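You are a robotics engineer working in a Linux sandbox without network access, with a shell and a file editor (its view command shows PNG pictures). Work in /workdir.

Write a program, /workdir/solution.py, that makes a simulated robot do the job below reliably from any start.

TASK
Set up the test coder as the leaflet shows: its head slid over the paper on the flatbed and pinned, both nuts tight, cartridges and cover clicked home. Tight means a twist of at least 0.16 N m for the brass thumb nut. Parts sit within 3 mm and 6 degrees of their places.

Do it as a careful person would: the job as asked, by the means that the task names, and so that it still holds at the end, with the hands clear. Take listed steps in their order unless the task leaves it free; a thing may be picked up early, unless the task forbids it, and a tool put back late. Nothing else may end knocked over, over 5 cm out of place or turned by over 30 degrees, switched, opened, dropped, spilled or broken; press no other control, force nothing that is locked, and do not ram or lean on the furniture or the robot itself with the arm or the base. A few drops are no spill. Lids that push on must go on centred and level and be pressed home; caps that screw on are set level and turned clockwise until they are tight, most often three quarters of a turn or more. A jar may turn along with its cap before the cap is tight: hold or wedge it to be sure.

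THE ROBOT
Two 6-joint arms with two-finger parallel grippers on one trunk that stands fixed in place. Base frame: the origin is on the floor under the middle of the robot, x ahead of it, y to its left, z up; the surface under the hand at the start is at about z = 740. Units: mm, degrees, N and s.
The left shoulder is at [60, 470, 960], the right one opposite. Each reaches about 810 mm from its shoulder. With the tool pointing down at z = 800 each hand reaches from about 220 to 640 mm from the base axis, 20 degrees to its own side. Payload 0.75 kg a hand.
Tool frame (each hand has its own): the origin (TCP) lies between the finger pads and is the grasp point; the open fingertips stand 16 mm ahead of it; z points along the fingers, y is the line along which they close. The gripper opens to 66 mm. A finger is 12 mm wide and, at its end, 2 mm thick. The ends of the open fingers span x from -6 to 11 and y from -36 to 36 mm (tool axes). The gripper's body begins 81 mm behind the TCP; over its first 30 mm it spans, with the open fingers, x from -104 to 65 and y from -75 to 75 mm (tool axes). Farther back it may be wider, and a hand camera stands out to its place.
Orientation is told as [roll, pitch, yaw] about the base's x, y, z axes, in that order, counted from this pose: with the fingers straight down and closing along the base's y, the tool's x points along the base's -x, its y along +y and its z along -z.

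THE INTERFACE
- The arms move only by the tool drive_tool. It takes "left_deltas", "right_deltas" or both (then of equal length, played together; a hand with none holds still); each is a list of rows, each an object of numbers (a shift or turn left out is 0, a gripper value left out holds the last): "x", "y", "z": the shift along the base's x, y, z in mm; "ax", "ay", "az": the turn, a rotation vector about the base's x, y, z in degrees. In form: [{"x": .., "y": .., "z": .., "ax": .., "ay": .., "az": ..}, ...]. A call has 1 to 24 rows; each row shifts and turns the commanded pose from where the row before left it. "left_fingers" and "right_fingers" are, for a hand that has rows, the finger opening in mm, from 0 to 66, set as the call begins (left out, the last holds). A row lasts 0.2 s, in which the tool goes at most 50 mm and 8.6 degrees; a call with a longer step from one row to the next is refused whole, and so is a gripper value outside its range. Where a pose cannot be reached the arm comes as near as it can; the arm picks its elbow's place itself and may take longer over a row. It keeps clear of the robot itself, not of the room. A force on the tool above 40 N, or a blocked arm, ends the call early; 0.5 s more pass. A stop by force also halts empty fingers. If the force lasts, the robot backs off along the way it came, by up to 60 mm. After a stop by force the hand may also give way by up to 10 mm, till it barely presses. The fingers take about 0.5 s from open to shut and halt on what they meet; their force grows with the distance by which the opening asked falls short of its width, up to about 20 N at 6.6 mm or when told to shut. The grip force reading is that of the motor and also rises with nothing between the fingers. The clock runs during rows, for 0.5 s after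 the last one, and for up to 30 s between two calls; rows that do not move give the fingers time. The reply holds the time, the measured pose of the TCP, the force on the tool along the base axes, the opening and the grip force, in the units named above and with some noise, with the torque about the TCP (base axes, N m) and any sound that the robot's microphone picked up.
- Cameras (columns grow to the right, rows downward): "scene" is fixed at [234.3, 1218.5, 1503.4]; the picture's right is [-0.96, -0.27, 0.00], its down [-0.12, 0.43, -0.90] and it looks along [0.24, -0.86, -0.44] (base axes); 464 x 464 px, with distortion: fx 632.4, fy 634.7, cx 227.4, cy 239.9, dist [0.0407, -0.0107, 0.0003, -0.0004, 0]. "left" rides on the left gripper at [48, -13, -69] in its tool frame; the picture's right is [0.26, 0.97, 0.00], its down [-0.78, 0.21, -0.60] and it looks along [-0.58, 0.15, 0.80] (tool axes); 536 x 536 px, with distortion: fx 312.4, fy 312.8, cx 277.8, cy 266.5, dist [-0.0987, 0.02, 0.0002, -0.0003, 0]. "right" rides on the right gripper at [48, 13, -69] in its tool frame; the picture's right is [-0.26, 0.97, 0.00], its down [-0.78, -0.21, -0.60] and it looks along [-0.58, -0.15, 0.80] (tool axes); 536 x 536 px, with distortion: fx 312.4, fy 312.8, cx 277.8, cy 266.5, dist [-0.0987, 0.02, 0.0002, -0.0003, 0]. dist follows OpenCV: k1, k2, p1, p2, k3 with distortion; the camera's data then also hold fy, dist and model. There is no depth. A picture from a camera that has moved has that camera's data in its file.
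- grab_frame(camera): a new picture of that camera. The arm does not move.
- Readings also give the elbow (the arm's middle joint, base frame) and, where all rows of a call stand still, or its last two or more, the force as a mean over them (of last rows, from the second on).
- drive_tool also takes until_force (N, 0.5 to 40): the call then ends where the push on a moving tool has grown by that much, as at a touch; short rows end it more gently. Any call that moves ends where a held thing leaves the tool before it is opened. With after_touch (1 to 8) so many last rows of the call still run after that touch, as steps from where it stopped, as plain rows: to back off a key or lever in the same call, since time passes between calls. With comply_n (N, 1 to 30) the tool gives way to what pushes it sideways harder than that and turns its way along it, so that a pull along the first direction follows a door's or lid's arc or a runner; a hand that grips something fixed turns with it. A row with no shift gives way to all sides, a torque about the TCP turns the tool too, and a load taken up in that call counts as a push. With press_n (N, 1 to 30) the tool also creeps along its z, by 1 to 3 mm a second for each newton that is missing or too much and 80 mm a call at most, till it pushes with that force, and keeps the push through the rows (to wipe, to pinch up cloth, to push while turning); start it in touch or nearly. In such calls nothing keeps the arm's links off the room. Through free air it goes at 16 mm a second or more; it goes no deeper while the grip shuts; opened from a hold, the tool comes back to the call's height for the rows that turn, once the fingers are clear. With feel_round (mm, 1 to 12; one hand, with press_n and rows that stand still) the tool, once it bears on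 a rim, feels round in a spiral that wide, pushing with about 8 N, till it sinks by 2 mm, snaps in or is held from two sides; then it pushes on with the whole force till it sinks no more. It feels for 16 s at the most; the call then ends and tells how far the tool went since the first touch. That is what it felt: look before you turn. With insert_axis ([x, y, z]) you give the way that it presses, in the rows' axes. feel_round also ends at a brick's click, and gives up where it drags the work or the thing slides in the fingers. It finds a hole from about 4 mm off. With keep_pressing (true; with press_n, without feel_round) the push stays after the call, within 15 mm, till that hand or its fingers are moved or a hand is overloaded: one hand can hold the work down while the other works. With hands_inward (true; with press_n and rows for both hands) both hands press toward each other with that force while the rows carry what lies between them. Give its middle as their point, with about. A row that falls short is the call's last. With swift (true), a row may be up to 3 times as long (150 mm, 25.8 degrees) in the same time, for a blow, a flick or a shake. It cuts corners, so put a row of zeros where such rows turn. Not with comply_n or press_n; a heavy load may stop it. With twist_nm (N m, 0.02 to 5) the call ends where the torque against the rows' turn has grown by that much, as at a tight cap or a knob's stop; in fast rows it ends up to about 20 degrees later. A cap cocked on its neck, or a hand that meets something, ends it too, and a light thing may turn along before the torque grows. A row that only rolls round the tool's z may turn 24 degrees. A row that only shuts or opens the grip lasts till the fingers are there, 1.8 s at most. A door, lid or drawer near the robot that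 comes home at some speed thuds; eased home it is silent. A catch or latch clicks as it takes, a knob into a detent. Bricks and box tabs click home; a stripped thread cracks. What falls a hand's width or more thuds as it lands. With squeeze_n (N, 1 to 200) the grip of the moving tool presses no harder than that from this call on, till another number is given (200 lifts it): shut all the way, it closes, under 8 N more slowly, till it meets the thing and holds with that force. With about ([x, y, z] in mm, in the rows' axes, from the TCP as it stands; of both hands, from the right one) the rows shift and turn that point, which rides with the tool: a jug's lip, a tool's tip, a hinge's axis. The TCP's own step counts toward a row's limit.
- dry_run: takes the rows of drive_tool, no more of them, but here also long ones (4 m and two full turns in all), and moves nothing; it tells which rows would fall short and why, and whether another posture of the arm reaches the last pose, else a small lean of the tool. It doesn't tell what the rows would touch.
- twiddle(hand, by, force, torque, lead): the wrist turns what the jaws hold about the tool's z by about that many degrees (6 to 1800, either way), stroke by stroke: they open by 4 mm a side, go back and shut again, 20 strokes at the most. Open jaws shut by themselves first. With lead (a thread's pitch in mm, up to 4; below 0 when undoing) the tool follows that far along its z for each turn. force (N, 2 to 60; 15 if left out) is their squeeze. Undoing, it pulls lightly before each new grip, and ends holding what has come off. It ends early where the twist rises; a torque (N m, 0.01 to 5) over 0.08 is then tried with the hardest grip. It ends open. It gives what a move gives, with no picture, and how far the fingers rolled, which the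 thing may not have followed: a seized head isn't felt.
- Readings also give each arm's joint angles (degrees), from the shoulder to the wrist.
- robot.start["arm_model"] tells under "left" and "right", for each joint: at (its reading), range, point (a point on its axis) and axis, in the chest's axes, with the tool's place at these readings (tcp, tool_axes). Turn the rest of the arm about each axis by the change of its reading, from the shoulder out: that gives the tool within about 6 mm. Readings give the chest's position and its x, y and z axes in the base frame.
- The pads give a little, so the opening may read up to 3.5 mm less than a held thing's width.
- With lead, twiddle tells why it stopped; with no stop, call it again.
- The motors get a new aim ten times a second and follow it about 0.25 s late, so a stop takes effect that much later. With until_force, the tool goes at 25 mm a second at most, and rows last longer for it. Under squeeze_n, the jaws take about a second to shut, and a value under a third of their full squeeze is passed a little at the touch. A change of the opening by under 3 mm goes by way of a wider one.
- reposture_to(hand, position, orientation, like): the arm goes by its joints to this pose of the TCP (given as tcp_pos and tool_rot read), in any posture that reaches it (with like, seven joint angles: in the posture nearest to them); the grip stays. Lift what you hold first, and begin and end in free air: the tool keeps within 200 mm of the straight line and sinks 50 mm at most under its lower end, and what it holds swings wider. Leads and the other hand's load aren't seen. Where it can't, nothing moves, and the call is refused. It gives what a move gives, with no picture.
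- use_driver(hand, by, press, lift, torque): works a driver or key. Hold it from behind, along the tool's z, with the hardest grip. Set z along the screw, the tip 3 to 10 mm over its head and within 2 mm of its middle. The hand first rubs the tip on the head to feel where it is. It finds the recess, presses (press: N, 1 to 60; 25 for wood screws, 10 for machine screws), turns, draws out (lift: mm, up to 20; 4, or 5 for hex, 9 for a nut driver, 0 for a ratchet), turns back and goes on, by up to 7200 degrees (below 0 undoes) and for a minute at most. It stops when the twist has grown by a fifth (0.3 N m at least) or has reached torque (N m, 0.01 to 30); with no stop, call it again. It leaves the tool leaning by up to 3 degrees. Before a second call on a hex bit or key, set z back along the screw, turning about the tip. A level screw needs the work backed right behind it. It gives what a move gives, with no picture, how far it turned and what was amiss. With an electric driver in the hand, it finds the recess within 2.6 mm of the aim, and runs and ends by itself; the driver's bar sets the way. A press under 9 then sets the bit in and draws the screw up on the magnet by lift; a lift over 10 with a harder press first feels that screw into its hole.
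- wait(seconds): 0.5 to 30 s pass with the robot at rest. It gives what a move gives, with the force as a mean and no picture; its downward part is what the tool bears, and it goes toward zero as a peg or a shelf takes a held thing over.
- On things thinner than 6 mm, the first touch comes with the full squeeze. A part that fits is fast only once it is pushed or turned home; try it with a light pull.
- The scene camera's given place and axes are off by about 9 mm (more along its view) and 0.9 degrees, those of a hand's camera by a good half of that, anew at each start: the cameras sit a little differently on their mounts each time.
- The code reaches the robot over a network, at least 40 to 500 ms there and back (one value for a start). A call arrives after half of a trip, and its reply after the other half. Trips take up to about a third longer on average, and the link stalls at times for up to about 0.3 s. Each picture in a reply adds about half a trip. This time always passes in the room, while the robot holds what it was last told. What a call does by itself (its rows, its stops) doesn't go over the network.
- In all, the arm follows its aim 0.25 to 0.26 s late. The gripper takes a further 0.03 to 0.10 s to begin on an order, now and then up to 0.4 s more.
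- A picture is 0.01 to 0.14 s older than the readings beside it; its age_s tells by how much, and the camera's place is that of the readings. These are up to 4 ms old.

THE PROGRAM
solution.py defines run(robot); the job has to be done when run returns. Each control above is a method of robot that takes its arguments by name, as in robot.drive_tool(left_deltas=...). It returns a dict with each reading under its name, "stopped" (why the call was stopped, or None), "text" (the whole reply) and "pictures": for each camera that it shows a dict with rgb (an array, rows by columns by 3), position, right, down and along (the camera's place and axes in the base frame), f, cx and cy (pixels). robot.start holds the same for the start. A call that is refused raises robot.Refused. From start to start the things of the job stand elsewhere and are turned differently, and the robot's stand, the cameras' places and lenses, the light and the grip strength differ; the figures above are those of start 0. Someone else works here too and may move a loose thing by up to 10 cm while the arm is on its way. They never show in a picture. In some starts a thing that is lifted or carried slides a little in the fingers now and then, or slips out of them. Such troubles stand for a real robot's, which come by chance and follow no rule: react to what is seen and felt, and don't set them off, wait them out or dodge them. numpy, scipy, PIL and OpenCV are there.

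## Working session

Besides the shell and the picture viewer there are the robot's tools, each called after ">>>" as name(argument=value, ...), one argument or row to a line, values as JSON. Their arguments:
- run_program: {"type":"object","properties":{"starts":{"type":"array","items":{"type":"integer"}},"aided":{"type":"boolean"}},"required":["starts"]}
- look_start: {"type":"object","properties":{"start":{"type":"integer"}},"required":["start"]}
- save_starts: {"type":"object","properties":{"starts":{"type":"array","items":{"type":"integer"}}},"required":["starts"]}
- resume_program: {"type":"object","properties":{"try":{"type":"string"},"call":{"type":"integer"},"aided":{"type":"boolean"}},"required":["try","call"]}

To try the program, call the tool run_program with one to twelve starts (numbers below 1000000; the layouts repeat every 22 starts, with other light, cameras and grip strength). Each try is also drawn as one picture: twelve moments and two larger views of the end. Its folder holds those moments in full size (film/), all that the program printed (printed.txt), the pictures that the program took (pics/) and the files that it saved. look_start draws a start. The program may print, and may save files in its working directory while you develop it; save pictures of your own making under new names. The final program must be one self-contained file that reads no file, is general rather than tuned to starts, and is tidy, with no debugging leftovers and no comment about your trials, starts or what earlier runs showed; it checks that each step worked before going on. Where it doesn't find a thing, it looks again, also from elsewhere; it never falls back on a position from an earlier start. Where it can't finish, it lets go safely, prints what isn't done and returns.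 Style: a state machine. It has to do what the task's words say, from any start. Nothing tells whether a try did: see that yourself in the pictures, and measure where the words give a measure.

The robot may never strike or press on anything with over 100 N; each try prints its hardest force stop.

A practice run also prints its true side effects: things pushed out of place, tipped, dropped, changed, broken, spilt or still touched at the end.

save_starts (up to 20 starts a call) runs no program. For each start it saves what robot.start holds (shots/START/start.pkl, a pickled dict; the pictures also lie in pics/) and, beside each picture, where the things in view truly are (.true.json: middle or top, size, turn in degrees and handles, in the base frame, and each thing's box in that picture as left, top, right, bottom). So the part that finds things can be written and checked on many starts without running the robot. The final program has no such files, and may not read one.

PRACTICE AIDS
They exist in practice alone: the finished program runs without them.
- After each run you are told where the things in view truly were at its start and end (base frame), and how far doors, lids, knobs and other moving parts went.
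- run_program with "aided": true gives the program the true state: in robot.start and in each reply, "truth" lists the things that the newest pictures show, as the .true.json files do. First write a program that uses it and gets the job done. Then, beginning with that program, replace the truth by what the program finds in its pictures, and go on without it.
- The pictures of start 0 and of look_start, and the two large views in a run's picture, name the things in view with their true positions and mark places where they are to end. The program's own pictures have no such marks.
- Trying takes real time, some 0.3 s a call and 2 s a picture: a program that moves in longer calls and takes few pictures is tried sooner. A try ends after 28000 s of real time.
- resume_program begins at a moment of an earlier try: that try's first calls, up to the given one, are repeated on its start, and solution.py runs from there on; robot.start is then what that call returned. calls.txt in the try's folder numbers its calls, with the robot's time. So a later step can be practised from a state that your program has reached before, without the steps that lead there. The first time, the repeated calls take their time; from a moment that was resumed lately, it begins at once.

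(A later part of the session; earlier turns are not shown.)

```bash
cd /workdir && cat src/p3_gripper.py src/p4_things.py src/p5_arm.py
```

```text
from p2_vision import *  # local
# ---------------------------------------------------------------------------------------------
# The gripper, in its tool frame.
# ---------------------------------------------------------------------------------------------

OPEN = 66.0
TIP = np.array([2.5, 0.0, 16.0])
PINCH = np.array([2.5, 0.0, 10.0])

# Sections through a finger: z, the span in x, and the span in y beyond half the opening.
FINGER_SECTIONS = ((16.0, -2.0, 7.5, 0.0, 2.0), (-5.0, -9.7, 13.0, 2.1, 12.0), (-32.0, -19.5, 18.5, 4.8, 23.0),
                   (-48.0, -25.5, 28.5, 6.0, 26.0), (-68.0, -26.0, 24.0, 6.0, 27.0))
# Boxes round the rest of the hand: the spans in x, y and z.
HAND_BOXES = ((-24, 24, -75, 75, -125, -68), (30, 66, -28, 28, -96, -64), (-116, -24, -32, 32, -165, -88),
              (-34, 34, -34, 34, -235, -125))


def finger_solids(opening):
    fingers = Shape()
    for side in (1, -1):
        rings = [[(x, side * (opening / 2 + y), z) for x in (x0, x1) for y in (y0, y1)]
                 for z, x0, x1, y0, y1 in FINGER_SECTIONS]
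        fingers.hull(rings[0] + rings[1] + rings[2]).hull(rings[2] + rings[3] + rings[4])
    return fingers


def finger_edges(opening):
    """The outline of the fingers as their own camera sees it."""
    fingers = Shape(1.5)
    for side in (1, -1):
        def at(x, y, z):
            return np.array([x, side * (opening / 2 + y), z + 0.6])

        for a, b, out, weight in ((at(-2.46, 0.17, 13.56), at(-21.97, 5.62, -40), (-1, -side / 2, 0), 1),
                                  (at(-0.91, 0.01, 15.25), at(5.1, 0.1, 15.45), (0, -side, 0.3), 2),
                                  (at(7.96, 2.45, 14.27), at(15.95, 19.6, -25), (1, 0, 1), 1)):
            facing = unit((48, 0, -69) - a)
            fingers.line(a, b, facing, facing, out, DARK, weight, weight, np.eye(4))
    return fingers


def find_mount(views, nominal):
    """The camera's pose in the tool frame, from where its pictures show the fingers."""
    views = [view.seen_from(nominal) for view in views]
    for view in views:
        view.blind = np.zeros_like(view.blind)
    shapes = [finger_edges(view.opening) for view in views]
    shifts = grid(*[np.arange(-13, 13.1, 1.0)] * 3)
    merit = np.zeros(len(shifts))
    for view, shape in zip(views, shapes):
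        trace = Trace(view, shape)
        grey = cv2.GaussianBlur(np.log(view.tones).mean(2), (0, 0), 2.5)
        rise = np.dstack([cv2.Sobel(grey, cv2.CV_32F, *order) / 8 for order in ((1, 0), (0, 1))])
        pixels = view.project(trace.places[::5] + shifts[:, None])
        strength = (view.sample(rise, pixels) * trace.across[::5]).sum(2)
        merit += np.clip(strength, -0.05, 0.05) @ trace.weight[::5]
    frame = pose(nominal[:3, 3])
    fit = fit_shape(views, shapes, pose(shifts[merit.argmax()]), (5, 5, 5, 0.4, 0.4, 0.4), (8, 6, 4, 3, 2, 2),
                    frame, prior=np.eye(4))
    return inverse(fit.pose) @ nominal, fit.share
from p3_gripper import *  # local
# ---------------------------------------------------------------------------------------------
# The coder. Its frame has the origin on the table, under the paper's middle line, with x away
# from the robot. All planning is done in this frame.
# ---------------------------------------------------------------------------------------------

BED = 22.9
STUD_X, DOWEL_X, STUD_Y, STUD_TOP = -54.6, -22.6, 61.1, 47.0
FORK_X, FORK_TOP = -96.7, 44.6
RAIL_X, CARRIAGE_TOP = 114.8, 121.7
HOLDER_X, HOLDER_TOP, BAY_FLOOR, BAY_PITCH = 34.4, 68.6, 33.0, 24.05
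RING_Y, RING_TOP = 57.15, 64.1
RACK_X, RACK_Y, RACK_TOP = 120.4, -250.2, 14.6
HEAD_PARKED = 145.3

ALONG_Y = pose(R=turn((90, 0, 0)))
FACING_ROBOT = pose(R=np.array([[0, 0, -1], [-1, 0, 0], [0, 1, 0]]))


def coder_frame():
    """The flatbed with its paper, studs, forks and rail, and the rack beside it."""
    s = Shape(4.0)
    s.box(-114.8, 132, -129, 229.6, 0, 22, weight=0.2, crease=0, head=0)
    s.patch(rectangle(-110.9, 94.1, 49.2, 222.3), BED, weight=0.6, sides=(1, 2, 3))
    s.patch(rectangle(-110.9, 94.1, -122.3, -49.2), BED, weight=0.6, sides=(0, 1, 3))
    s.patch(rectangle(-113.4, 130, -49.2, 49.2), BED, (0.7, 0.6, -0.3), sides=(0, 2))
    for k in range(5):
        x = -110.8 + 52.1 * k
        s.patch(rectangle(x, x + 46, -43.4, 43.4), BED, (-0.3, -0.1, 0.95), 1.2, None if k < 4 else (3,))
    for side in (1, -1):
        s.cylinder(STUD_X, side * STUD_Y, 2.9, BED, STUD_TOP, weight=0.5, crease=0, head=0)
        s.cylinder(DOWEL_X, side * STUD_Y, 2.9, BED, 34, weight=0.5, crease=0, head=0)
        s.box(FORK_X - 10.9, FORK_X + 10.9, *sorted((side * 61.55, side * 65.05)), BED, 38.5, crease=0.3)
        for way in (1, -1):
            prong = np.array([(4.6, BED), (10.9, BED), (10.9, FORK_TOP), (7.2, FORK_TOP), (4.6, 40.9)])
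            s.prism((prong * (way, 1) + (FORK_X, 0))[::way], *sorted((side * 53.27, side * 61.05)),
                    crease=0.3, frame=ALONG_Y)
            s.box(*sorted((61.5 + way * 5.3, 61.5 + way * 11.8)), *sorted((RACK_Y + side * 52, RACK_Y + side * 60)),
                  1, 22.6, weight=0.5, crease=0.3, foot=0)
    s.cylinder(152, 43, 22, -57, 57, weight=0, frame=ALONG_Y)
    s.box(100.4, 128.7, 216.8, 228.1, 22, 116.5, weight=0.6, crease=0.2, foot=0)
    s.box(100.4, 128.7, -127.6, -116.6, 22, 116.5, weight=0.6, crease=0.2, foot=0)
    s.box(104.6, 125, -120, 220, 79.3, 110.4).hole(RAIL_X, 0, 4.46, 110.4)
    s.box(101.3, 139.4, RACK_Y - 75, RACK_Y + 75, 0, RACK_TOP, foot=0)
    s.hole(RACK_X, RACK_Y + 40, 4.55, RACK_TOP).hole(RACK_X, RACK_Y - 40, 9.4, RACK_TOP)
    s.patch(rectangle(39.4, 101.3, RACK_Y - 75, RACK_Y + 75), 1, DARK, 0.5, (0, 2, 3))
    return s


def coder_head():
    """The carriage with the cartridge holder and the ring, standing over the paper."""
    s = Shape(3.0)
    s.box(94.6, 134.8, -31.7, 31.7, 113, CARRIAGE_TOP, foot=0).hole(RAIL_X, 0, 4.46, CARRIAGE_TOP)
    s.box(94.6, 103.5, -31.7, 31.7, 44, 114, weight=0.6, crease=0.3, head=0)
    s.box(126, 134.8, -31.7, 31.7, 70, 114, weight=0)
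    s.box(57, 96, -19.8, 19.8, 48, 63.8, weight=0.5, crease=0.3, foot=0)
    s.box(10.05, 58.75, -38.4, 38.4, BAY_FLOOR, HOLDER_TOP, foot=0.3)
    for y in (-BAY_PITCH, 0, BAY_PITCH):
        s.patch(rectangle(HOLDER_X - 20.55, HOLDER_X + 20.55, y - 10.47, y + 10.47), HOLDER_TOP, DARK)
        s.patch(rectangle(y - 10.75, y + 10.75, 52, 67.3), -10.05, BRIGHT, 0.6, (1, 2, 3), FACING_ROBOT)
    s.cylinder(HOLDER_X, RING_Y, 14.55, 51.4, RING_TOP, weight=0.6, crease=0.4, foot=0.3)
    return s.hole(HOLDER_X, RING_Y, 9.36, RING_TOP, 0.8)
from p4_things import *  # local
# ---------------------------------------------------------------------------------------------
# The arms: kinematics, calibration against the coder, and moves that allow for joint friction.
# Joint vectors hold the six joints that move, as the motors read them.
# ---------------------------------------------------------------------------------------------

LINKS = np.array([305.9, 300.05, 199.8])
ELBOW_BEND = 11.22
JOINT_LOW = np.array([-170, -95, 22, -150, 14, -171])
JOINT_HIGH = np.array([170, 66, 165, 150, 122, 171])
PLAY = np.array([0.14, 0.8, 0.35, 0.14, 0.16, 0.17])
GIVE = np.array([0.15, 0.15, 0.14, 0.6, 0.6, 0.6])
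MOUNTS = {"left": from_vector((47.75, -12.64, -68.6, -31.13, -23.98, 72.45)),
          "right": from_vector((47.8, 12.7, -69.86, -25.66, -33.36, 100.8))}
FINGERS_DOWN = np.diag([-1.0, 1.0, -1.0])
ROW_SHIFT, ROW_TURN, ROWS_A_CALL = 48.0, 8.3, 24


def about(axis, angle):
    """Rotation matrices about the y axis (1) or the z axis (2), for an array of angles."""
    c, s = np.cos(angle * RAD), np.sin(angle * RAD)
    R = np.zeros(np.shape(angle) + (3, 3))
    i, j = (axis + 1) % 3, (axis + 2) % 3
    R[..., axis, axis], R[..., i, i], R[..., j, j], R[..., i, j], R[..., j, i] = 1, c, c, -s, s
    return R


class Chain:
    """An arm's links at the joint vectors q, in the robot's base frame."""

    def __init__(self, q, side, links=LINKS):
        q = np.moveaxis(np.asarray(q, float), -1, 0)
        plane = about(2, side * q[0])
        forearm = plane @ about(1, q[1] + q[2])
        rolled = forearm @ about(2, side * q[3])
        R = rolled @ about(1, q[4]) @ about(2, side * q[5])
        self.shoulder = np.array([60, -470 * side, 960.0]) + 0 * R[..., 0]
        self.elbow = self.shoulder + links[0] * (plane @ about(1, q[1] + ELBOW_BEND))[..., 2]
        self.wrist = self.elbow + links[1] * forearm[..., 2]
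        self.tool = np.zeros(R.shape[:-2] + (4, 4))
        self.tool[..., :3, :3], self.tool[..., :3, 3], self.tool[..., 3, 3] = R, self.wrist + links[2] * R[..., 2], 1
        self.axes = np.stack([side * plane[..., 2], plane[..., 1], plane[..., 1], side * forearm[..., 2],
                              rolled[..., 1], side * R[..., 2]], -2)
        self.pivots = np.stack([self.shoulder, self.shoulder, self.elbow] + [self.wrist] * 3, -2)

    def torques(self, force, place):
        """The torque (N m) at each joint of a force on the hand."""
        return (np.cross(place[..., None, :] - self.pivots, force) * self.axes).sum(-1) / 1000

    def sag(self):
        """How far the arm's weight takes each joint from its aim."""
        weight = -7.85 * EZ
        upper = self.torques(weight, 0.32 * self.shoulder + 0.68 * self.elbow) * (1, 1, 0, 0, 0, 0)
        lower = self.torques(weight, 0.45 * self.elbow + 0.55 * self.wrist) * (1, 1, 1, 0, 0, 0)
        hand = self.torques(weight, (self.tool @ (-8, 0, -125, 1))[..., :3])
        return GIVE * (upper + lower + hand)


def solve(T, side, links=LINKS):
    """Joint vectors for tool poses in the robot's base frame; not a number where out of reach."""
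    R = T[..., :3, :3]
    x, y, z = np.moveaxis(T[..., :3, 3] - links[2] * R[..., 2] - (60, -470 * side, 960), -1, 0)
    heading, rise, span = np.arctan2(y, x) / RAD, np.arctan2(np.hypot(x, y), z) / RAD, np.sqrt(x * x + y * y + z * z)
    with np.errstate(invalid="ignore"):
        upper = rise - np.arccos((links[0] ** 2 + span ** 2 - links[1] ** 2) / (2 * links[0] * span)) / RAD
        lower = rise + np.arccos((links[1] ** 2 + span ** 2 - links[0] ** 2) / (2 * links[1] * span)) / RAD
    W = np.swapaxes(about(2, heading) @ about(1, lower), -1, -2) @ R
    return np.stack([side * heading, upper - ELBOW_BEND, lower - upper + ELBOW_BEND,
                     side * np.arctan2(W[..., 1, 2], W[..., 0, 2]) / RAD,
                     np.arccos(np.clip(W[..., 2, 2], -1, 1)) / RAD,
                     side * np.arctan2(W[..., 2, 1], -W[..., 2, 0]) / RAD], -1)


def differences(A, B):
    """Like `difference`, for rows of poses."""
    turns = Rotation.from_matrix(A[:, :3, :3] @ np.swapaxes(B[:, :3, :3], 1, 2)).as_rotvec(degrees=True)
    return np.c_[A[:, :3, 3] - B[:, :3, 3], turns]


def between(A, B, shares):
    """Poses on the straight way from A to B."""
    step = difference(B, A)
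    return np.array([displaced(A, share * step) for share in shares])


def eased(rows):
    """Shares of the way at the end of each row, for a move that starts and stops gently."""
    speeds = np.minimum(1, np.minimum(np.arange(1, rows + 1) / 1.5, np.arange(rows, 0, -1) / 2.5))
    return np.cumsum(speeds) / speeds.sum()


class Calibration:
    """Where the tool truly is, in the coder's frame, at given joint readings.

    It is learnt from sightings: camera poses found by fitting the coder's shape to pictures. The
    unknowns are the base's pose, the joints' offsets, the links' lengths and the camera's mount.
    """

    SPREAD = np.r_[60, 60, 4, 0.35, 0.35, 5, 1.2, 0.6, 0.7, 2.8, 2.5, 2.5, 1.2, 1.2, 1.0, 0.6, 0.4, 0.6, 0.2, 0.2, 0.2]
    READING_NOISE = np.diag(np.square([0.4, 0.4, 0.4, 0.08, 0.08, 0.08]))

    def __init__(self, side, mount):
        self.side, self.rough_mount, self.rough_base = side, mount, np.eye(4)
        self.values = np.zeros(21)
        self.sightings = []
        self.adopt(self.values)

    def adopt(self, values):
        self.base = displaced(self.rough_base, values[:6])
        self.offsets, self.links = values[6:12], LINKS + values[12:15]
        self.mount = displaced(self.rough_mount, values[15:])

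    def place(self, base=None, mount=None):
        self.rough_base = self.rough_base if base is None else base
        self.rough_mount = self.rough_mount if mount is None else mount
        self.adopt(self.values)
        if self.sightings:
            self.refit()

    def chain(self, q):
        return Chain(q + self.offsets, self.side, self.links)

    def tool(self, q):
        return self.base @ self.chain(q).tool

    def joints(self, T):
        return solve(inverse(self.base) @ T, self.side, self.links) - self.offsets

    def learn(self, q, camera, covariance):
        self.sightings.append((q, camera, np.linalg.cholesky(np.linalg.inv(covariance + self.READING_NOISE)).T))
        self.refit()

    def refit(self):
        q, cameras, whiten = (np.array(column) for column in zip(*self.sightings[-80:]))

        def misfit(values):
            self.adopt(values)
            return np.einsum("nij,nj->ni", whiten, differences(self.tool(q) @ self.mount, cameras))

        for _ in range(2):
            now = misfit(self.values)
            J = np.stack([(misfit(self.values + 0.01 * e) - now) / 0.01 for e in np.eye(21)], -1).reshape(-1, 21)
            w = np.repeat(1 / (1 + (now ** 2).sum(1) / 50) ** 0.5 if len(q) > 3 else np.ones(len(q)), 6)
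            normal = J.T @ (J * w[:, None]) + np.diag(self.SPREAD ** -2)
            self.values = self.values - np.linalg.solve(normal, J.T @ (w * now.ravel()) + self.values / self.SPREAD ** 2)
        self.adopt(self.values)


class Arm:
    """Drives one arm. Poses given to it are true tool poses in the coder's frame.

    A joint only moves once its aim leads it by its play. So every move first takes up the play in
    the direction of travel; the aim's estimate and the play are tracked from the readings.
    """

    def __init__(self, robot, name):
        self.robot, self.name, self.side = robot, name, 1 if name == "right" else -1
        self.calibration = Calibration(self.side, MOUNTS[name])
        self.trim = np.zeros(6)
        self.play = PLAY.copy()
        self.doubt = np.array([np.diag([0, (0.25 * play) ** 2]) for play in PLAY])
        self.take(robot.start)
        self.forget_aim()

    def take(self, reply):
        R = Rotation.from_euler("xyz", reply[self.name + "_tool_rot"], degrees=True).as_matrix()
        by_motors = np.delete(np.array(reply[self.name + "_joint angles"], float), 2)
        by_pose = solve(pose(reply[self.name + "_tcp_pos"], R @ FINGERS_DOWN), self.side)
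        self.q = by_pose if np.abs(by_pose - by_motors).max() < 0.5 else by_motors
        self.force = np.array(reply[self.name + "_contact_force"], float)
        self.opening = float(reply[self.name + "_gripper_width"])
        self.reply = reply

    def forget_aim(self):
        self.aim = Chain(self.q - Chain(self.q, self.side).sag(), self.side).tool
        self.doubt[:, 0, :] = self.doubt[:, :, 0] = 0
        self.doubt[:, 0, 0] = (2 * PLAY + 0.3) ** 2

    @property
    def tool(self):
        return displaced(self.calibration.tool(self.q), self.trim)

    def joints(self, T):
        return self.calibration.joints(displaced(T, -self.trim))

    def slack(self):
        """How far each joint's aim leads it."""
        return np.nan_to_num(solve(self.aim, self.side) - self.q + Chain(self.q, self.side).sag())

    def send(self, aims, fingers=None, **options):
        """Plays the aims as rows. Tells whether all of them were played."""
        rows = []
        for aim in aims:
            step = difference(aim, self.aim)
            parts = int(max(np.linalg.norm(step[:3]) / ROW_SHIFT, np.linalg.norm(step[3:]) / ROW_TURN)) + 1
            rows += [dict(zip(("x", "y", "z", "ax", "ay", "az"), np.round(step / parts, 4).tolist()))] * parts
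            self.aim = aim
        if fingers is not None:
            options[self.name + "_fingers"] = float(np.clip(fingers, 0, OPEN))
        for first in range(0, len(rows), ROWS_A_CALL):
            self.take(self.robot.drive_tool(**{self.name + "_deltas": rows[first:first + ROWS_A_CALL]}, **options))
            if self.reply["stopped"]:
                self.forget_aim()
                return False
        return True

    def aims_along(self, path, pushes=None):
        """Aims that take the joints along the path, and the way each joint last goes."""
        path = np.vstack([self.q, path])
        ways, slacks = np.zeros(6), [np.clip(self.slack(), -self.play, self.play)]
        last = path[0].copy()
        for k in range(1, len(path)):
            moving = np.abs(path[min(k + 1, len(path) - 1)] - last) > 0.025
            ways[moving] = np.sign(path[min(k + 1, len(path) - 1)] - last)[moving]
            last[moving] = path[k, moving]
            slacks.append(np.where(ways == 0, slacks[0], ways * self.play))
        chain = Chain(path, self.side)
        aims = path - chain.sag() + np.array([slacks[1]] + slacks[1:])
        if pushes is not None:
            forces = np.vstack([np.zeros(3), pushes]) @ self.calibration.base[:3, :3]
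            aims += GIVE * chain.torques(forces[:, None], chain.tool[:, :3, 3])
        aims[:, 2] = np.maximum(aims[:, 2], ELBOW_BEND + 3)
        return list(Chain(aims, self.side).tool), ways

    def follow(self, path, free=True, rest=0, pushes=None, fingers=None):
        """Goes along a path of joint vectors; in free air the arm learns about its friction."""
        before = self.q
        aims, ways = self.aims_along(path, pushes)
        if not self.send(aims + aims[-1:] * rest, fingers):
            return False
        if free:
            self.learn_friction(ways, np.abs(self.q - before).sum(), 0.05 if rest else 0.15)
        return True

    def learn_friction(self, ways, travel, noise):
        slack, drift = self.slack(), np.zeros(6)
        for j, (way, doubt) in enumerate(zip(ways, self.doubt)):
            doubt += np.diag([min(0.3, 0.02 + 0.006 * travel) ** 2, (PLAY[j] * min(0.1, 0.01 + 0.002 * travel)) ** 2])
            if way:
                h = np.array([1, way])
                gain = doubt @ h / (h @ doubt @ h + noise ** 2)
                drift[j], more = gain * (slack[j] - way * self.play[j])
                self.play[j] = np.clip(self.play[j] + more, 0.3 * PLAY[j], 2 * PLAY[j])
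                doubt -= np.outer(gain, h @ doubt)
            else:
                drift[j] = slack[j] - np.clip(slack[j], -self.play[j], self.play[j])
        aim = self.q - Chain(self.q, self.side).sag() + slack - drift
        self.aim = Chain(aim, self.side).tool

    def swing(self, stops, speed=1.0, fingers=None):
        """Goes through the given joint vectors, all joints in step between one and the next."""
        corners = np.vstack([self.q, stops])
        path = np.vstack([np.linspace(a, b, 12, endpoint=False) for a, b in zip(corners, corners[1:])] + [corners[-1]])
        tools = Chain(path, self.side).tool
        steps = differences(tools[1:], tools[:-1])
        rows = np.maximum(np.linalg.norm(steps[:, :3], axis=1) / ROW_SHIFT, np.linalg.norm(steps[:, 3:], axis=1) / ROW_TURN)
        rows = np.r_[0, np.cumsum(rows + 1e-6)]
        marks = rows[-1] * eased(int(rows[-1] / (0.95 * speed) + 2.5))
        return self.follow(np.stack([np.interp(marks, rows, joint) for joint in path.T], 1), rest=1, fingers=fingers)

    def line_to(self, goal, step):
        """Joint vectors on the straight way to a pose, about `step` mm apart."""
        start, way = self.tool, difference(goal, self.tool)
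        rows = int(max(np.linalg.norm(way[:3]) / step, np.linalg.norm(way[3:]) / 5) + 1.5)
        path = np.array([self.joints(T) for T in between(start, goal, eased(rows))])
        return path[np.isfinite(path).all(1)]

    def glide(self, goal, step=12.0, free=True, rest=1, fingers=None):
        """Goes straight to a pose."""
        path = self.line_to(goal, step)
        return len(path) > 0 and self.follow(path, free, rest, fingers=fingers)

    def miss(self, goal, point=TIP):
        """How far a point that rides with the tool lies from where it would at the goal."""
        return apply(self.tool, point) - apply(goal, point)

    def settle(self, goal, tolerance=0.5, point=TIP, tries=4):
        """Corrects until the point lies within the tolerance of where it would at the goal."""
        for _ in range(tries):
            if np.linalg.norm(self.miss(goal, point) * (1, 1, 0.5)) < tolerance or not self.glide(goal, 4.0):
                break
        return np.linalg.norm(self.miss(goal, point) * (1, 1, 0.5)) < 2 * tolerance

    def set_fingers(self, opening, **options):
        self.send([self.aim] * 2, opening, **options)
```

```bash
cd /workdir && cat src/p6_sight.py src/p7_parts.py src/p8_plan.py
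```

```text
from p5_arm import *  # local
# ---------------------------------------------------------------------------------------------
# Finding the coder and the leaflet.
# ---------------------------------------------------------------------------------------------

TABLE_HEIGHT = 740.0


def grow(mask, pixels):
    return cv2.dilate(mask.astype(np.uint8), np.ones((2 * pixels + 1,) * 2, np.uint8)) > 0


def on_table(x, y, heading, z=0.0):
    return pose((x, y, z), turn((0, 0, heading)))


def placed(points, placings):
    """The points for each placing, a row of x, y and heading."""
    return points @ np.swapaxes(about(2, placings[:, 2]), 1, 2) + np.c_[placings[:, :2], 0 * placings[:, 2]][:, None]


def flatbed_guesses(view, count=5):
    """Likely poses of the coder in the robot's base frame: white paper on a grey bed on a warm table."""
    along = np.linspace(-95, 75, 7)
    round_bed = np.r_[grid(along, (-150, 250), [0]), grid([-135], np.linspace(-100, 200, 8), [0])]
    groups = ((grid(along, (-32, 0, 32), [BED]), (0.7, 0)), (grid(along, (-105, -72, 72, 105), [BED]), (-0.7, -0.5)),
              (grid(along[:4], (140, 175, 205), [BED]), (-0.3, -0.5)), (round_bed, (0.2, 1)))
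    tones = cv2.GaussianBlur(np.log(view.tones), (0, 0), 2)
    traits = np.dstack([tones.mean(2) / 0.3, (tones[:, :, 0] - tones[:, :, 2]) / 0.07])
    traits = np.clip(traits - np.percentile(traits[~view.blind], (25, 75), 0).mean(0), -1, 1) * ~view.blind[:, :, None]
    traits = cv2.copyMakeBorder(cv2.GaussianBlur(traits, (0, 0), 3)[1:-1, 1:-1], 1, 1, 1, 1, cv2.BORDER_CONSTANT)
    placings = grid(np.arange(250, 700, 14), np.arange(-450, 450, 12), np.arange(-30, 31, 7.5))
    merit = sum(view.sample(traits, view.project(placed(points + TABLE_HEIGHT * EZ, placings))).mean(1) @ signs
                for points, signs in groups)
    chosen = []
    for k in np.argsort(-merit)[:800]:
        if len(chosen) < count and all(np.linalg.norm((placings[k] - other) * (1, 1, 3)) > 40 for other in chosen):
            chosen.append(placings[k])
    return [on_table(*placing, TABLE_HEIGHT) for placing in chosen]


def fit_coder(view, coder, guess, others=(), search=False):
    """The pose at which the view shows the coder, given how far off the view's own pose may be."""
    frame = pose(view.eye)
    if not search:
        return fit_shape([view], coder, guess, (8, 8, 8, 2, 2, 2), (8, 5, 3, 2), frame, others)
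    trace = Trace(view, coder.at(guess), others)
    if len(trace.index) < 100:
        return Fit(guess, np.eye(6), 0.0, 0.0)
    angles = np.arange(-6, 6.1, 0.6)
    moves, _ = best_moves(trace, frame, grid([0], [0], [0], angles, angles, angles), 4, reach=50)
    fits = [fit_shape([view], coder, frame @ from_vector(move) @ inverse(frame) @ guess, (40, 40, 25, 5, 5, 5),
                      (14, 12, 9, 6, 4, 3, 2), frame, others, guess) for move in moves]
    return max(fits, key=lambda fit: fit.share)


# How dark the leaflet's print is, in squares of 30 mm.
LEAFLET_PRINT = np.array([[int(c) for c in row] for row in (
    "22133200000000", "13111120012211", "46534322322532", "11211211210011", "11110012211001",
    "24411003732561", "01112223333431", "11101441014320", "23414784029860", "34411341127650")], float).ravel()
LEAFLET_SLOPE = np.array([0.5, 0, 0.866])
LEAFLET = Shape().hull([(x, y, z) for y in (-212, 212) for x, z in ((-2, 0), (151, 267), (195, 0), (160, 267))])


def find_leaflet(views, coder):
    """The leaflet's pose, from how well its print matches the views, and that match (up to 1)."""
    squares = grid(np.arange(285, 14, -30), np.arange(195, -196, -30))
    points = np.outer(squares[:, 0], LEAFLET_SLOPE) + np.outer(squares[:, 1], EY)
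    images = []
    for view in views:
        free = np.pad(~(view.blind | grow(view.outline_mask(coder), 2))[1:-1, 1:-1], 1).astype(np.float32)
        grey = cv2.GaussianBlur(np.log(view.tones).mean(2) * free, (0, 0), 6)
        images.append(np.dstack([grey / np.maximum(cv2.GaussianBlur(free, (0, 0), 6), 1e-3), free]))

    def best_of(placings):
        merit, seen = np.zeros(len(placings)), np.zeros(len(placings))
        for view, image in zip(views, images):
            samples = view.sample(image, view.project(placed(points, placings)))
            w = samples[..., 1] > 0.9
            n = w.sum(1) + 1e-6
            a, b = (w * (v - ((w * v).sum(1) / n)[:, None]) for v in (-samples[..., 0], LEAFLET_PRINT))
            merit += n * (a * b).sum(1) / np.sqrt(((a * a).sum(1) + 0.002 * n) * (b * b).sum(1) + 1e-9)
            seen += n
        k = np.argmax(merit / np.sqrt(seen))
        return placings[k], merit[k] / max(seen[k], 40)

    rough, _ = best_of(grid(np.arange(140, 440, 14), np.arange(-300, 560, 12), np.arange(-30, 31, 7.5)))
    fine, match = best_of(rough + grid(np.arange(-15, 16, 3), np.arange(-12, 13, 3), np.arange(-7.5, 8, 1.5)))
    return on_table(*fine), match
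from p6_sight import *  # local
# ---------------------------------------------------------------------------------------------
# The loose parts. A part's frame has its origin under its middle and z up, as it ends.
# ---------------------------------------------------------------------------------------------

KEYS = {"green": (-0.65, 0.75, -0.1), "yellow": (0.45, 0.35, -0.8), "orange": (0.75, -0.05, -0.7),
        "red": (0.8, -0.4, -0.4), "blue": (-0.6, -0.2, 0.8), "dark": (0, 0, 0)}


class Grasp:
    """A tool pose in a part's frame, with the part's width between the fingers."""

    def __init__(self, T, width, cost=0.0):
        self.pose, self.width, self.cost = T, width, cost


def grasps_round(point, axis, width, cost=0.0):
    """The grasps that pinch at the point along the axis, from every side."""
    grasps = []
    for lean, y in itertools.product(np.arange(-180, 180, 7.5), (axis, -axis)):
        z = turn(lean * axis) @ (EY if axis is EZ else -EZ)
        R = np.c_[np.cross(y, z), y, z]
        grasps.append(Grasp(pose(point - R @ PINCH, R), width, cost))
    return grasps


class Kind:
    """What is known of a sort of part.

    `grips` lists places to pinch it: the point, the closing axis, the width there and a cost.
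    `twins` are the turns about its axis that leave it the same, `stances` the ways it can rest.
    """

    def __init__(self, name, colour, shape, grips, twins, stances):
        self.name, self.colour, self.shape = name, colour, shape
        self.grasps = [grasp for grip in grips for grasp in grasps_round(*grip)]
        self.twins = np.array(twins)
        self.is_round = len(twins) > 2
        self.level_grip = 0.14 if self.is_round else 0.7
        self.points = np.vstack(shape.corners)
        self.middle = (self.points.min(0) + self.points.max(0)) / 2
        self.height = self.points[:, 2].max()
        self.radius = np.linalg.norm(self.points - self.middle, axis=1).max()
        self.insides = [c.mean(0) + 0.7 * ((c[:, None] + c).reshape(-1, 3)[::1 + len(c) // 4] / 2 - c.mean(0))
                        for c in shape.corners[:2]]
        self.skin = shape.edges[::max(1, len(shape.edges) // 60), Shape.PLACE]
        self.stances = [self.resting(turn(stance)) for stance in stances]

    def resting(self, R):
        middle = R @ self.middle
        return pose((-middle[0], -middle[1], -(self.points @ R.T)[:, 2].min()), R)


ROUND = [spin(a) for a in range(0, 360, 15)]
EITHER_WAY = [spin(0), spin(180)]


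def guide_kind():
    s = Shape(2.0).box(-27.9, 27.9, -10.9, 10.9, 0, 16, key=KEYS["green"])
    s.hole(-16, 0, 3.4, 16).hole(16, 0, 3.4, 16)
    grips = [((0, 0, 9.5), EY, 22), ((0, 0, 12.5), EY, 22, 1.5), ((0, 0, 9.5), EX, 56, 1.5), ((0, 0, 8), EZ, 16, 1)]
    grips += [((x, 0, 11), EY, 22, 2.5) for x in (-18, 18)]
    return Kind("paper guide", "green", s, grips, EITHER_WAY, [(0, 0, 0), (90, 0, 0)])


def nut_kind():
    s = Shape(1.5).cylinder(0, 0, 12.8, 6, 17.3).hole(0, 0, 3.1, 17.3).cylinder(0, 0, 7, 0, 6, weight=0.3, head=0)
    grips = [((0, 0, 11.5), EY, 26), ((0, 0, 13.5), EY, 26, 1.5)]
    return Kind("thumb nut", "yellow", s, grips, ROUND, [(0, 0, 0), (180, 0, 0), (90, 0, 0)])


def roller_kind():
    axle = shifted(ALONG_Y, (0, 0, 11))
    s = Shape(2.0).cylinder(0, 0, 11, -49, 49, frame=axle)
    s.cylinder(0, 0, 4, 49, 60.5, frame=axle, foot=0).cylinder(0, 0, 4, -60.5, -49, frame=axle, head=0)
    return Kind("roller", "dark", s, [((0, 0, 10), EX, 22)], EITHER_WAY, [(0, 0, 0)])


def pin_kind():
    s = Shape(1.5).cylinder(0, 0, 9.9, 28, 49.3, key=KEYS["orange"]).cylinder(0, 0, 4, 6, 28, foot=0, head=0)
    s.cylinder(0, 0, 2.5, 0, 6, weight=0.5, head=0)
    return Kind("lock pin", "orange", s, [((0, 0, 38.5), EY, 20), ((0, 0, 44), EY, 20, 2)], ROUND, [(0, 90, 0), (180, 0, 0)])


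def eye_kind():
    s = Shape(1.5).cylinder(0, 0, 11.9, 24, 47, key=KEYS["yellow"]).cylinder(0, 0, 9, 0, 24, head=0, foot=0.3)
    s.cylinder(0, 0, 5, 47, 49, weight=0.5, foot=0.5)
    return Kind("photo eye", "yellow", s, [((0, 0, 34), EY, 24)], ROUND, [(0, 0, 0), (0, 90, 0), (180, 0, 0)])


def cartridge_kind(name, colour):
    s = Shape(2.0).box(-19.8, 19.8, -9.9, 9.9, 0, 60, key=KEYS[colour])
    for side in EITHER_WAY:
        s.patch(rectangle(-16.2, 16.2, 16.7, 44.9), 9.9, BRIGHT, frame=side @ ALONG_Y)
    grips = [((0, 0, z), axis, width, cost) for z, cost in ((46, 0), (54, 1.5)) for axis, width in ((EX, 40), (EY, 20))]
    grips += [((x, 0, 53), EY, 20, 3) for x in (-12, 12)]
    return Kind(name + " cartridge", colour, s, grips, EITHER_WAY, [(0, 0, 0), (90, 0, 0), (0, 90, 0), (180, 0, 0)])


def cover_kind():
    profile = [(-24.4, 0), (24.4, 0), (24.4, 50.2), (-5.7, 50.2), (-24.4, 33.5)]
    s = Shape(2.0).prism(profile, -38.4, 38.4, frame=ALONG_Y)
    s.patch(rectangle(-34.4, 34.4, 21.5, 27.2), 24.4, BRIGHT, 1.5, frame=FACING_ROBOT)
    grips = [((0, 0, 22), EX, 49), ((0, 0, 28), EX, 49, 0.7)] + [((0, y, 27), EX, 49, 3) for y in (-24, 24)]
    return Kind("cover", "dark", s, grips, [spin(0)],
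                [(0, 0, 0), (0, 90, 0), (0, -90, 0), (90, 0, 0), (-90, 0, 0), (180, 0, 0)])


GUIDE, NUT, ROLLER, PIN, EYE, COVER = guide_kind(), nut_kind(), roller_kind(), pin_kind(), eye_kind(), cover_kind()
BLACK, BLUE, RED = cartridge_kind("black", "dark"), cartridge_kind("blue", "blue"), cartridge_kind("red", "red")
STOCK = {GUIDE: 2, NUT: 2, ROLLER: 1, PIN: 1, BLACK: 1, BLUE: 1, RED: 1, COVER: 1, EYE: 1}


class Part:
    """A part that has been found. While a hand holds it, `pose` is in that hand's tool frame."""

    def __init__(self, kind, T):
        self.kind, self.pose = kind, T
        self.holder = None
        self.seat = None

    @property
    def shape(self):
        return self.kind.shape.at(self.pose)

    @property
    def middle(self):
        return apply(self.pose, self.kind.middle)


class Seat:
    """Where a part of some kind is to end, and how far above that it first meets the coder."""

    def __init__(self, kind, place, lead):
        self.kind, self.pose, self.lead = kind, pose(place), lead


GUIDE_SEATS = [Seat(GUIDE, ((STUD_X + DOWEL_X) / 2, y, BED), STUD_TOP - BED) for y in (STUD_Y, -STUD_Y)]
NUT_SEATS = [Seat(NUT, (STUD_X, y, BED + 16), STUD_TOP - BED - 16) for y in (STUD_Y, -STUD_Y)]
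ROLLER_SEAT = Seat(ROLLER, (FORK_X, 0, BED), FORK_TOP - BED - 7)
PIN_SEAT = Seat(PIN, (RAIL_X, 0, CARRIAGE_TOP - 27), 27)
BAY_SEATS = [Seat(kind, (HOLDER_X, y, BAY_FLOOR), HOLDER_TOP - BAY_FLOOR)
             for kind, y in ((BLACK, BAY_PITCH), (BLUE, 0), (RED, -BAY_PITCH))]
COVER_SEAT = Seat(COVER, (HOLDER_X, 0, HOLDER_TOP), BAY_FLOOR + 60 - HOLDER_TOP)
EYE_SEAT = Seat(EYE, (HOLDER_X, RING_Y, RING_TOP - 22), 22)
ROLLER_IN_RACK = pose((61.5, RACK_Y, 9))
from p7_parts import *  # local
# ---------------------------------------------------------------------------------------------
# The scene, free space and the choice of grasps.
# ---------------------------------------------------------------------------------------------

HOVER, LET_GO = 45.0, 9.0
SPARE_OPENINGS = ((20, 0), (10, 1.0))
SKEWS = [(a, 0, b) for a in (0, 12, -12, 24, -24, 34, -34) for b in (0, 14, -14) if a or b]
FINGER_ROOM, BODY_ROOM, ARM_ROOM, FAR = 1.5, 7.0, 50.0, 30.0


@functools.lru_cache(64)
def hand_points(opening):
    """Points over the hand in its tool frame, and the room that each needs."""
    sections = np.array(FINGER_SECTIONS)[::-1]
    fingers = []
    for z in (16, 11, 5, -2, -10, -19, -28, -38, -48, -58):
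        x0, x1, y0, y1 = (np.interp(z, sections[:, 0], sections[:, k]) for k in range(1, 5))
        ring = [(x, y) for x in np.linspace(x0, x1, 3 if z > -15 else 4) for y in (y0, y1)]
        fingers += [(x, side * (opening / 2 + y), z) for x, y in ring for side in (1, -1)]
    body = []
    for box in HAND_BOXES:
        spans = np.reshape(box, (3, 2))
        points = grid(*(np.linspace(a, b, int((b - a) / 24) + 2) for a, b in spans))
        body += list(points[(points[:, :, None] == spans).any((1, 2))])
    return np.array(fingers + body), np.r_[[FINGER_ROOM] * len(fingers), [BODY_ROOM] * len(body)]


class Obstacles:
    """Convex solids on the table."""

    def __init__(self, shapes):
        self.solids = [planes for shape in shapes for planes in shape.solids]
        self.boxes = [(c.min(0), c.max(0)) for shape in shapes for c in shape.corners]

    def gaps(self, X, cap=FAR):
        """How far each point lies from the solids and the table, up to the cap."""
        flat = X.reshape(-1, 3)
        gaps = np.minimum(flat[:, 2], cap)
        x, y, z = flat.T.copy()
        low, high = flat.min(0) - cap, flat.max(0) + cap
        for planes, (a, b) in zip(self.solids, self.boxes):
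            if (a < high).all() and (b > low).all():
                near = np.flatnonzero((z < b[2] + cap) & (x > a[0] - cap) & (x < b[0] + cap)
                                      & (y > a[1] - cap) & (y < b[1] + cap))
                gaps[near] = np.minimum(gaps[near], (flat[near] @ planes[:, :3].T + planes[:, 3]).max(1))
        return gaps.reshape(X.shape[:-1])

    def room(self, arm, q, opening, load=None):
        """The least spare room round the arm at each of the joint vectors q."""
        points, needs = hand_points(round(opening))
        if load is not None:
            points, needs = np.vstack([points, load]), np.r_[needs, np.zeros(len(load))]
        chain = arm.calibration.chain(q)
        tools = arm.calibration.base @ chain.tool
        hand = self.gaps(points @ np.swapaxes(tools[:, :3, :3], 1, 2) + tools[:, None, :3, 3]) - needs
        forearm = apply(arm.calibration.base, np.linspace(chain.elbow, chain.wrist, 7, axis=1))
        return np.minimum(hand.min(1), self.gaps(forearm, ARM_ROOM + FAR).min(1) - ARM_ROOM)


class Scene:
    """What is known of the table, in the coder's frame."""

    def __init__(self):
        self.frame, self.head = coder_frame(), coder_head()
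        self.head_y = HEAD_PARKED
        self.leaflet = None
        self.parts = []

    def coder(self):
        return self.frame + self.head.at(pose((0, self.head_y, 0)))

    def standing(self, but=None):
        """The shapes of all things on the table other than the coder."""
        shapes = [part.shape for part in self.parts if part.holder is None and part is not but]
        return shapes + ([] if self.leaflet is None else [LEAFLET.at(self.leaflet)])

    def solids(self, but=None):
        return [planes for shape in self.standing(but) for planes in shape.solids]

    def obstacles(self, but=None):
        return Obstacles([self.coder()] + self.standing(but))


def within_range(q):
    with np.errstate(invalid="ignore"):
        return ((q > JOINT_LOW) & (q < JOINT_HIGH)).all(-1)


def strain(q):
    """A cost for postures near full stretch, a straight wrist or a joint's end."""
    return ((np.maximum(0, 48 - q[:, 2]) / 14) ** 2 + (np.maximum(0, 30 - q[:, 4]) / 10) ** 2
            + (np.maximum(0, q[:, 4] - 114) / 8) ** 2 + (np.maximum(0, np.abs(q[:, 5]) - 155) / 12) ** 2)


def raised(T, height):
    T = T.copy()
    T[..., 2, 3] += height
    return T


def reach_costs(arm, tools):
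    """What it costs the arm to stand at each tool pose; infinite where it cannot."""
    q = arm.calibration.joints(tools)
    lean = np.arccos(np.clip(-tools[:, 2, 2], -1, 1)) / RAD
    return np.where(within_range(q) & (lean < 80), (lean / 30) ** 2 + strain(q), np.inf)


def way_costs(arm, obstacles, tools, opening, ways, load=None):
    """What it costs to come to each tool pose from the end of its way; infinite where it is barred."""
    stops = np.array([tools] * 3)
    stops[..., :3, 3] += np.multiply.outer((0, 0.45, 1), np.broadcast_to(ways, (len(tools), 3)))
    costs = np.maximum(reach_costs(arm, stops[0]), reach_costs(arm, stops[2]))
    q = arm.calibration.joints(stops)
    index = np.flatnonzero(np.isfinite(costs) & (np.ptp(q[:, :, 3:], axis=0).max(1) < 60))
    room = np.full(len(index), FAR)
    for postures in q:
        if len(index):
            room = np.minimum(room, obstacles.room(arm, postures[index], opening, load))
            index, room = index[room > 0], room[room > 0]
    result = np.full(len(tools), np.inf)
    result[index] = costs[index] + 2 * np.exp(-room / 2) + 0.3 * np.exp(-room / 10)
    return result


class Move:
    """A tool pose at which a hand takes or leaves a part, and the way from there to free air."""

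    def __init__(self, cost, hand=None, tool=None, way=None, opening=None, grasp=None, place=None):
        self.cost, self.hand, self.tool, self.way = cost, hand, tool, way
        self.opening, self.grasp, self.place = opening, grasp, place


NO_MOVE = Move(np.inf)


def cheapest(moves):
    return min(moves, key=lambda move: move.cost, default=NO_MOVE)


def pick_moves(hand, obstacles, kind, T, grasps, skews=((0, 0, 0),)):
    """For each grasp, the best way to take a part that lies at T.

    A skew turns the tool away from the grasp; the part then turns into it as the fingers shut.
    """
    best = [NO_MOVE] * len(grasps)
    places = T @ kind.twins
    aligned = places @ np.array([grasp.pose for grasp in grasps])[:, None]
    widths = np.array([grasp.width for grasp in grasps])
    for skew in skews:
        tools = aligned @ pose(PINCH, turn(skew)) @ pose(-PINCH)
        usable = (np.abs(aligned[..., 2, 1]) < kind.level_grip) & (tools[..., 2, 2] < -0.2)
        skewed = np.linalg.norm(skew) * RAD
        for width, (spare, price), upward in itertools.product(set(widths), SPARE_OPENINGS, (False, True)):
            opening = width / np.cos(skewed) + spare + 20 * np.sin(skewed)
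            least = price + (skewed / 0.25) ** 2 + 0.2 * upward + 2 * max(0, opening - spare + 12 - OPEN) / 6
            wanting = np.array([move.cost > least + grasp.cost + 1.0 for move, grasp in zip(best, grasps)])
            rows, columns = np.nonzero(usable & (wanting & (widths == width))[:, None])
            if len(rows) and opening - spare + 6 < OPEN and not (upward and skew[0]):
                chosen = tools[rows, columns]
                ways = HOVER * (np.tile(EZ, (len(rows), 1)) if upward else -chosen[:, :3, 2])
                costs = least + way_costs(hand, obstacles, chosen, min(opening, OPEN), ways)
                for k in np.flatnonzero(np.isfinite(costs)):
                    grasp = grasps[rows[k]]
                    if costs[k] + grasp.cost < best[rows[k]].cost:
                        best[rows[k]] = Move(costs[k] + grasp.cost, hand, chosen[k], ways[k], min(opening, OPEN), grasp,
                                             places[columns[k]])
    return best


def place_moves(hand, obstacles, places, grasps, lead):
    """For each grasp, the best way to set a part down at one of the places, from straight above."""
    best = [NO_MOVE] * len(grasps)
    tools = places @ np.array([grasp.pose for grasp in grasps])[:, None]
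    widths = np.array([grasp.width for grasp in grasps])
    way = (lead + 15) * EZ
    for width in set(widths):
        rows, columns = np.nonzero((tools[..., 2, 2] < -0.2) & (widths == width)[:, None])
        costs = way_costs(hand, obstacles, tools[rows, columns], width + LET_GO, way) if len(rows) else []
        for k in np.flatnonzero(np.isfinite(costs)):
            if costs[k] < best[rows[k]].cost:
                best[rows[k]] = Move(costs[k], hand, tools[rows[k], columns[k]], way, width + LET_GO, grasps[rows[k]],
                                     places[columns[k]])
    return best
```

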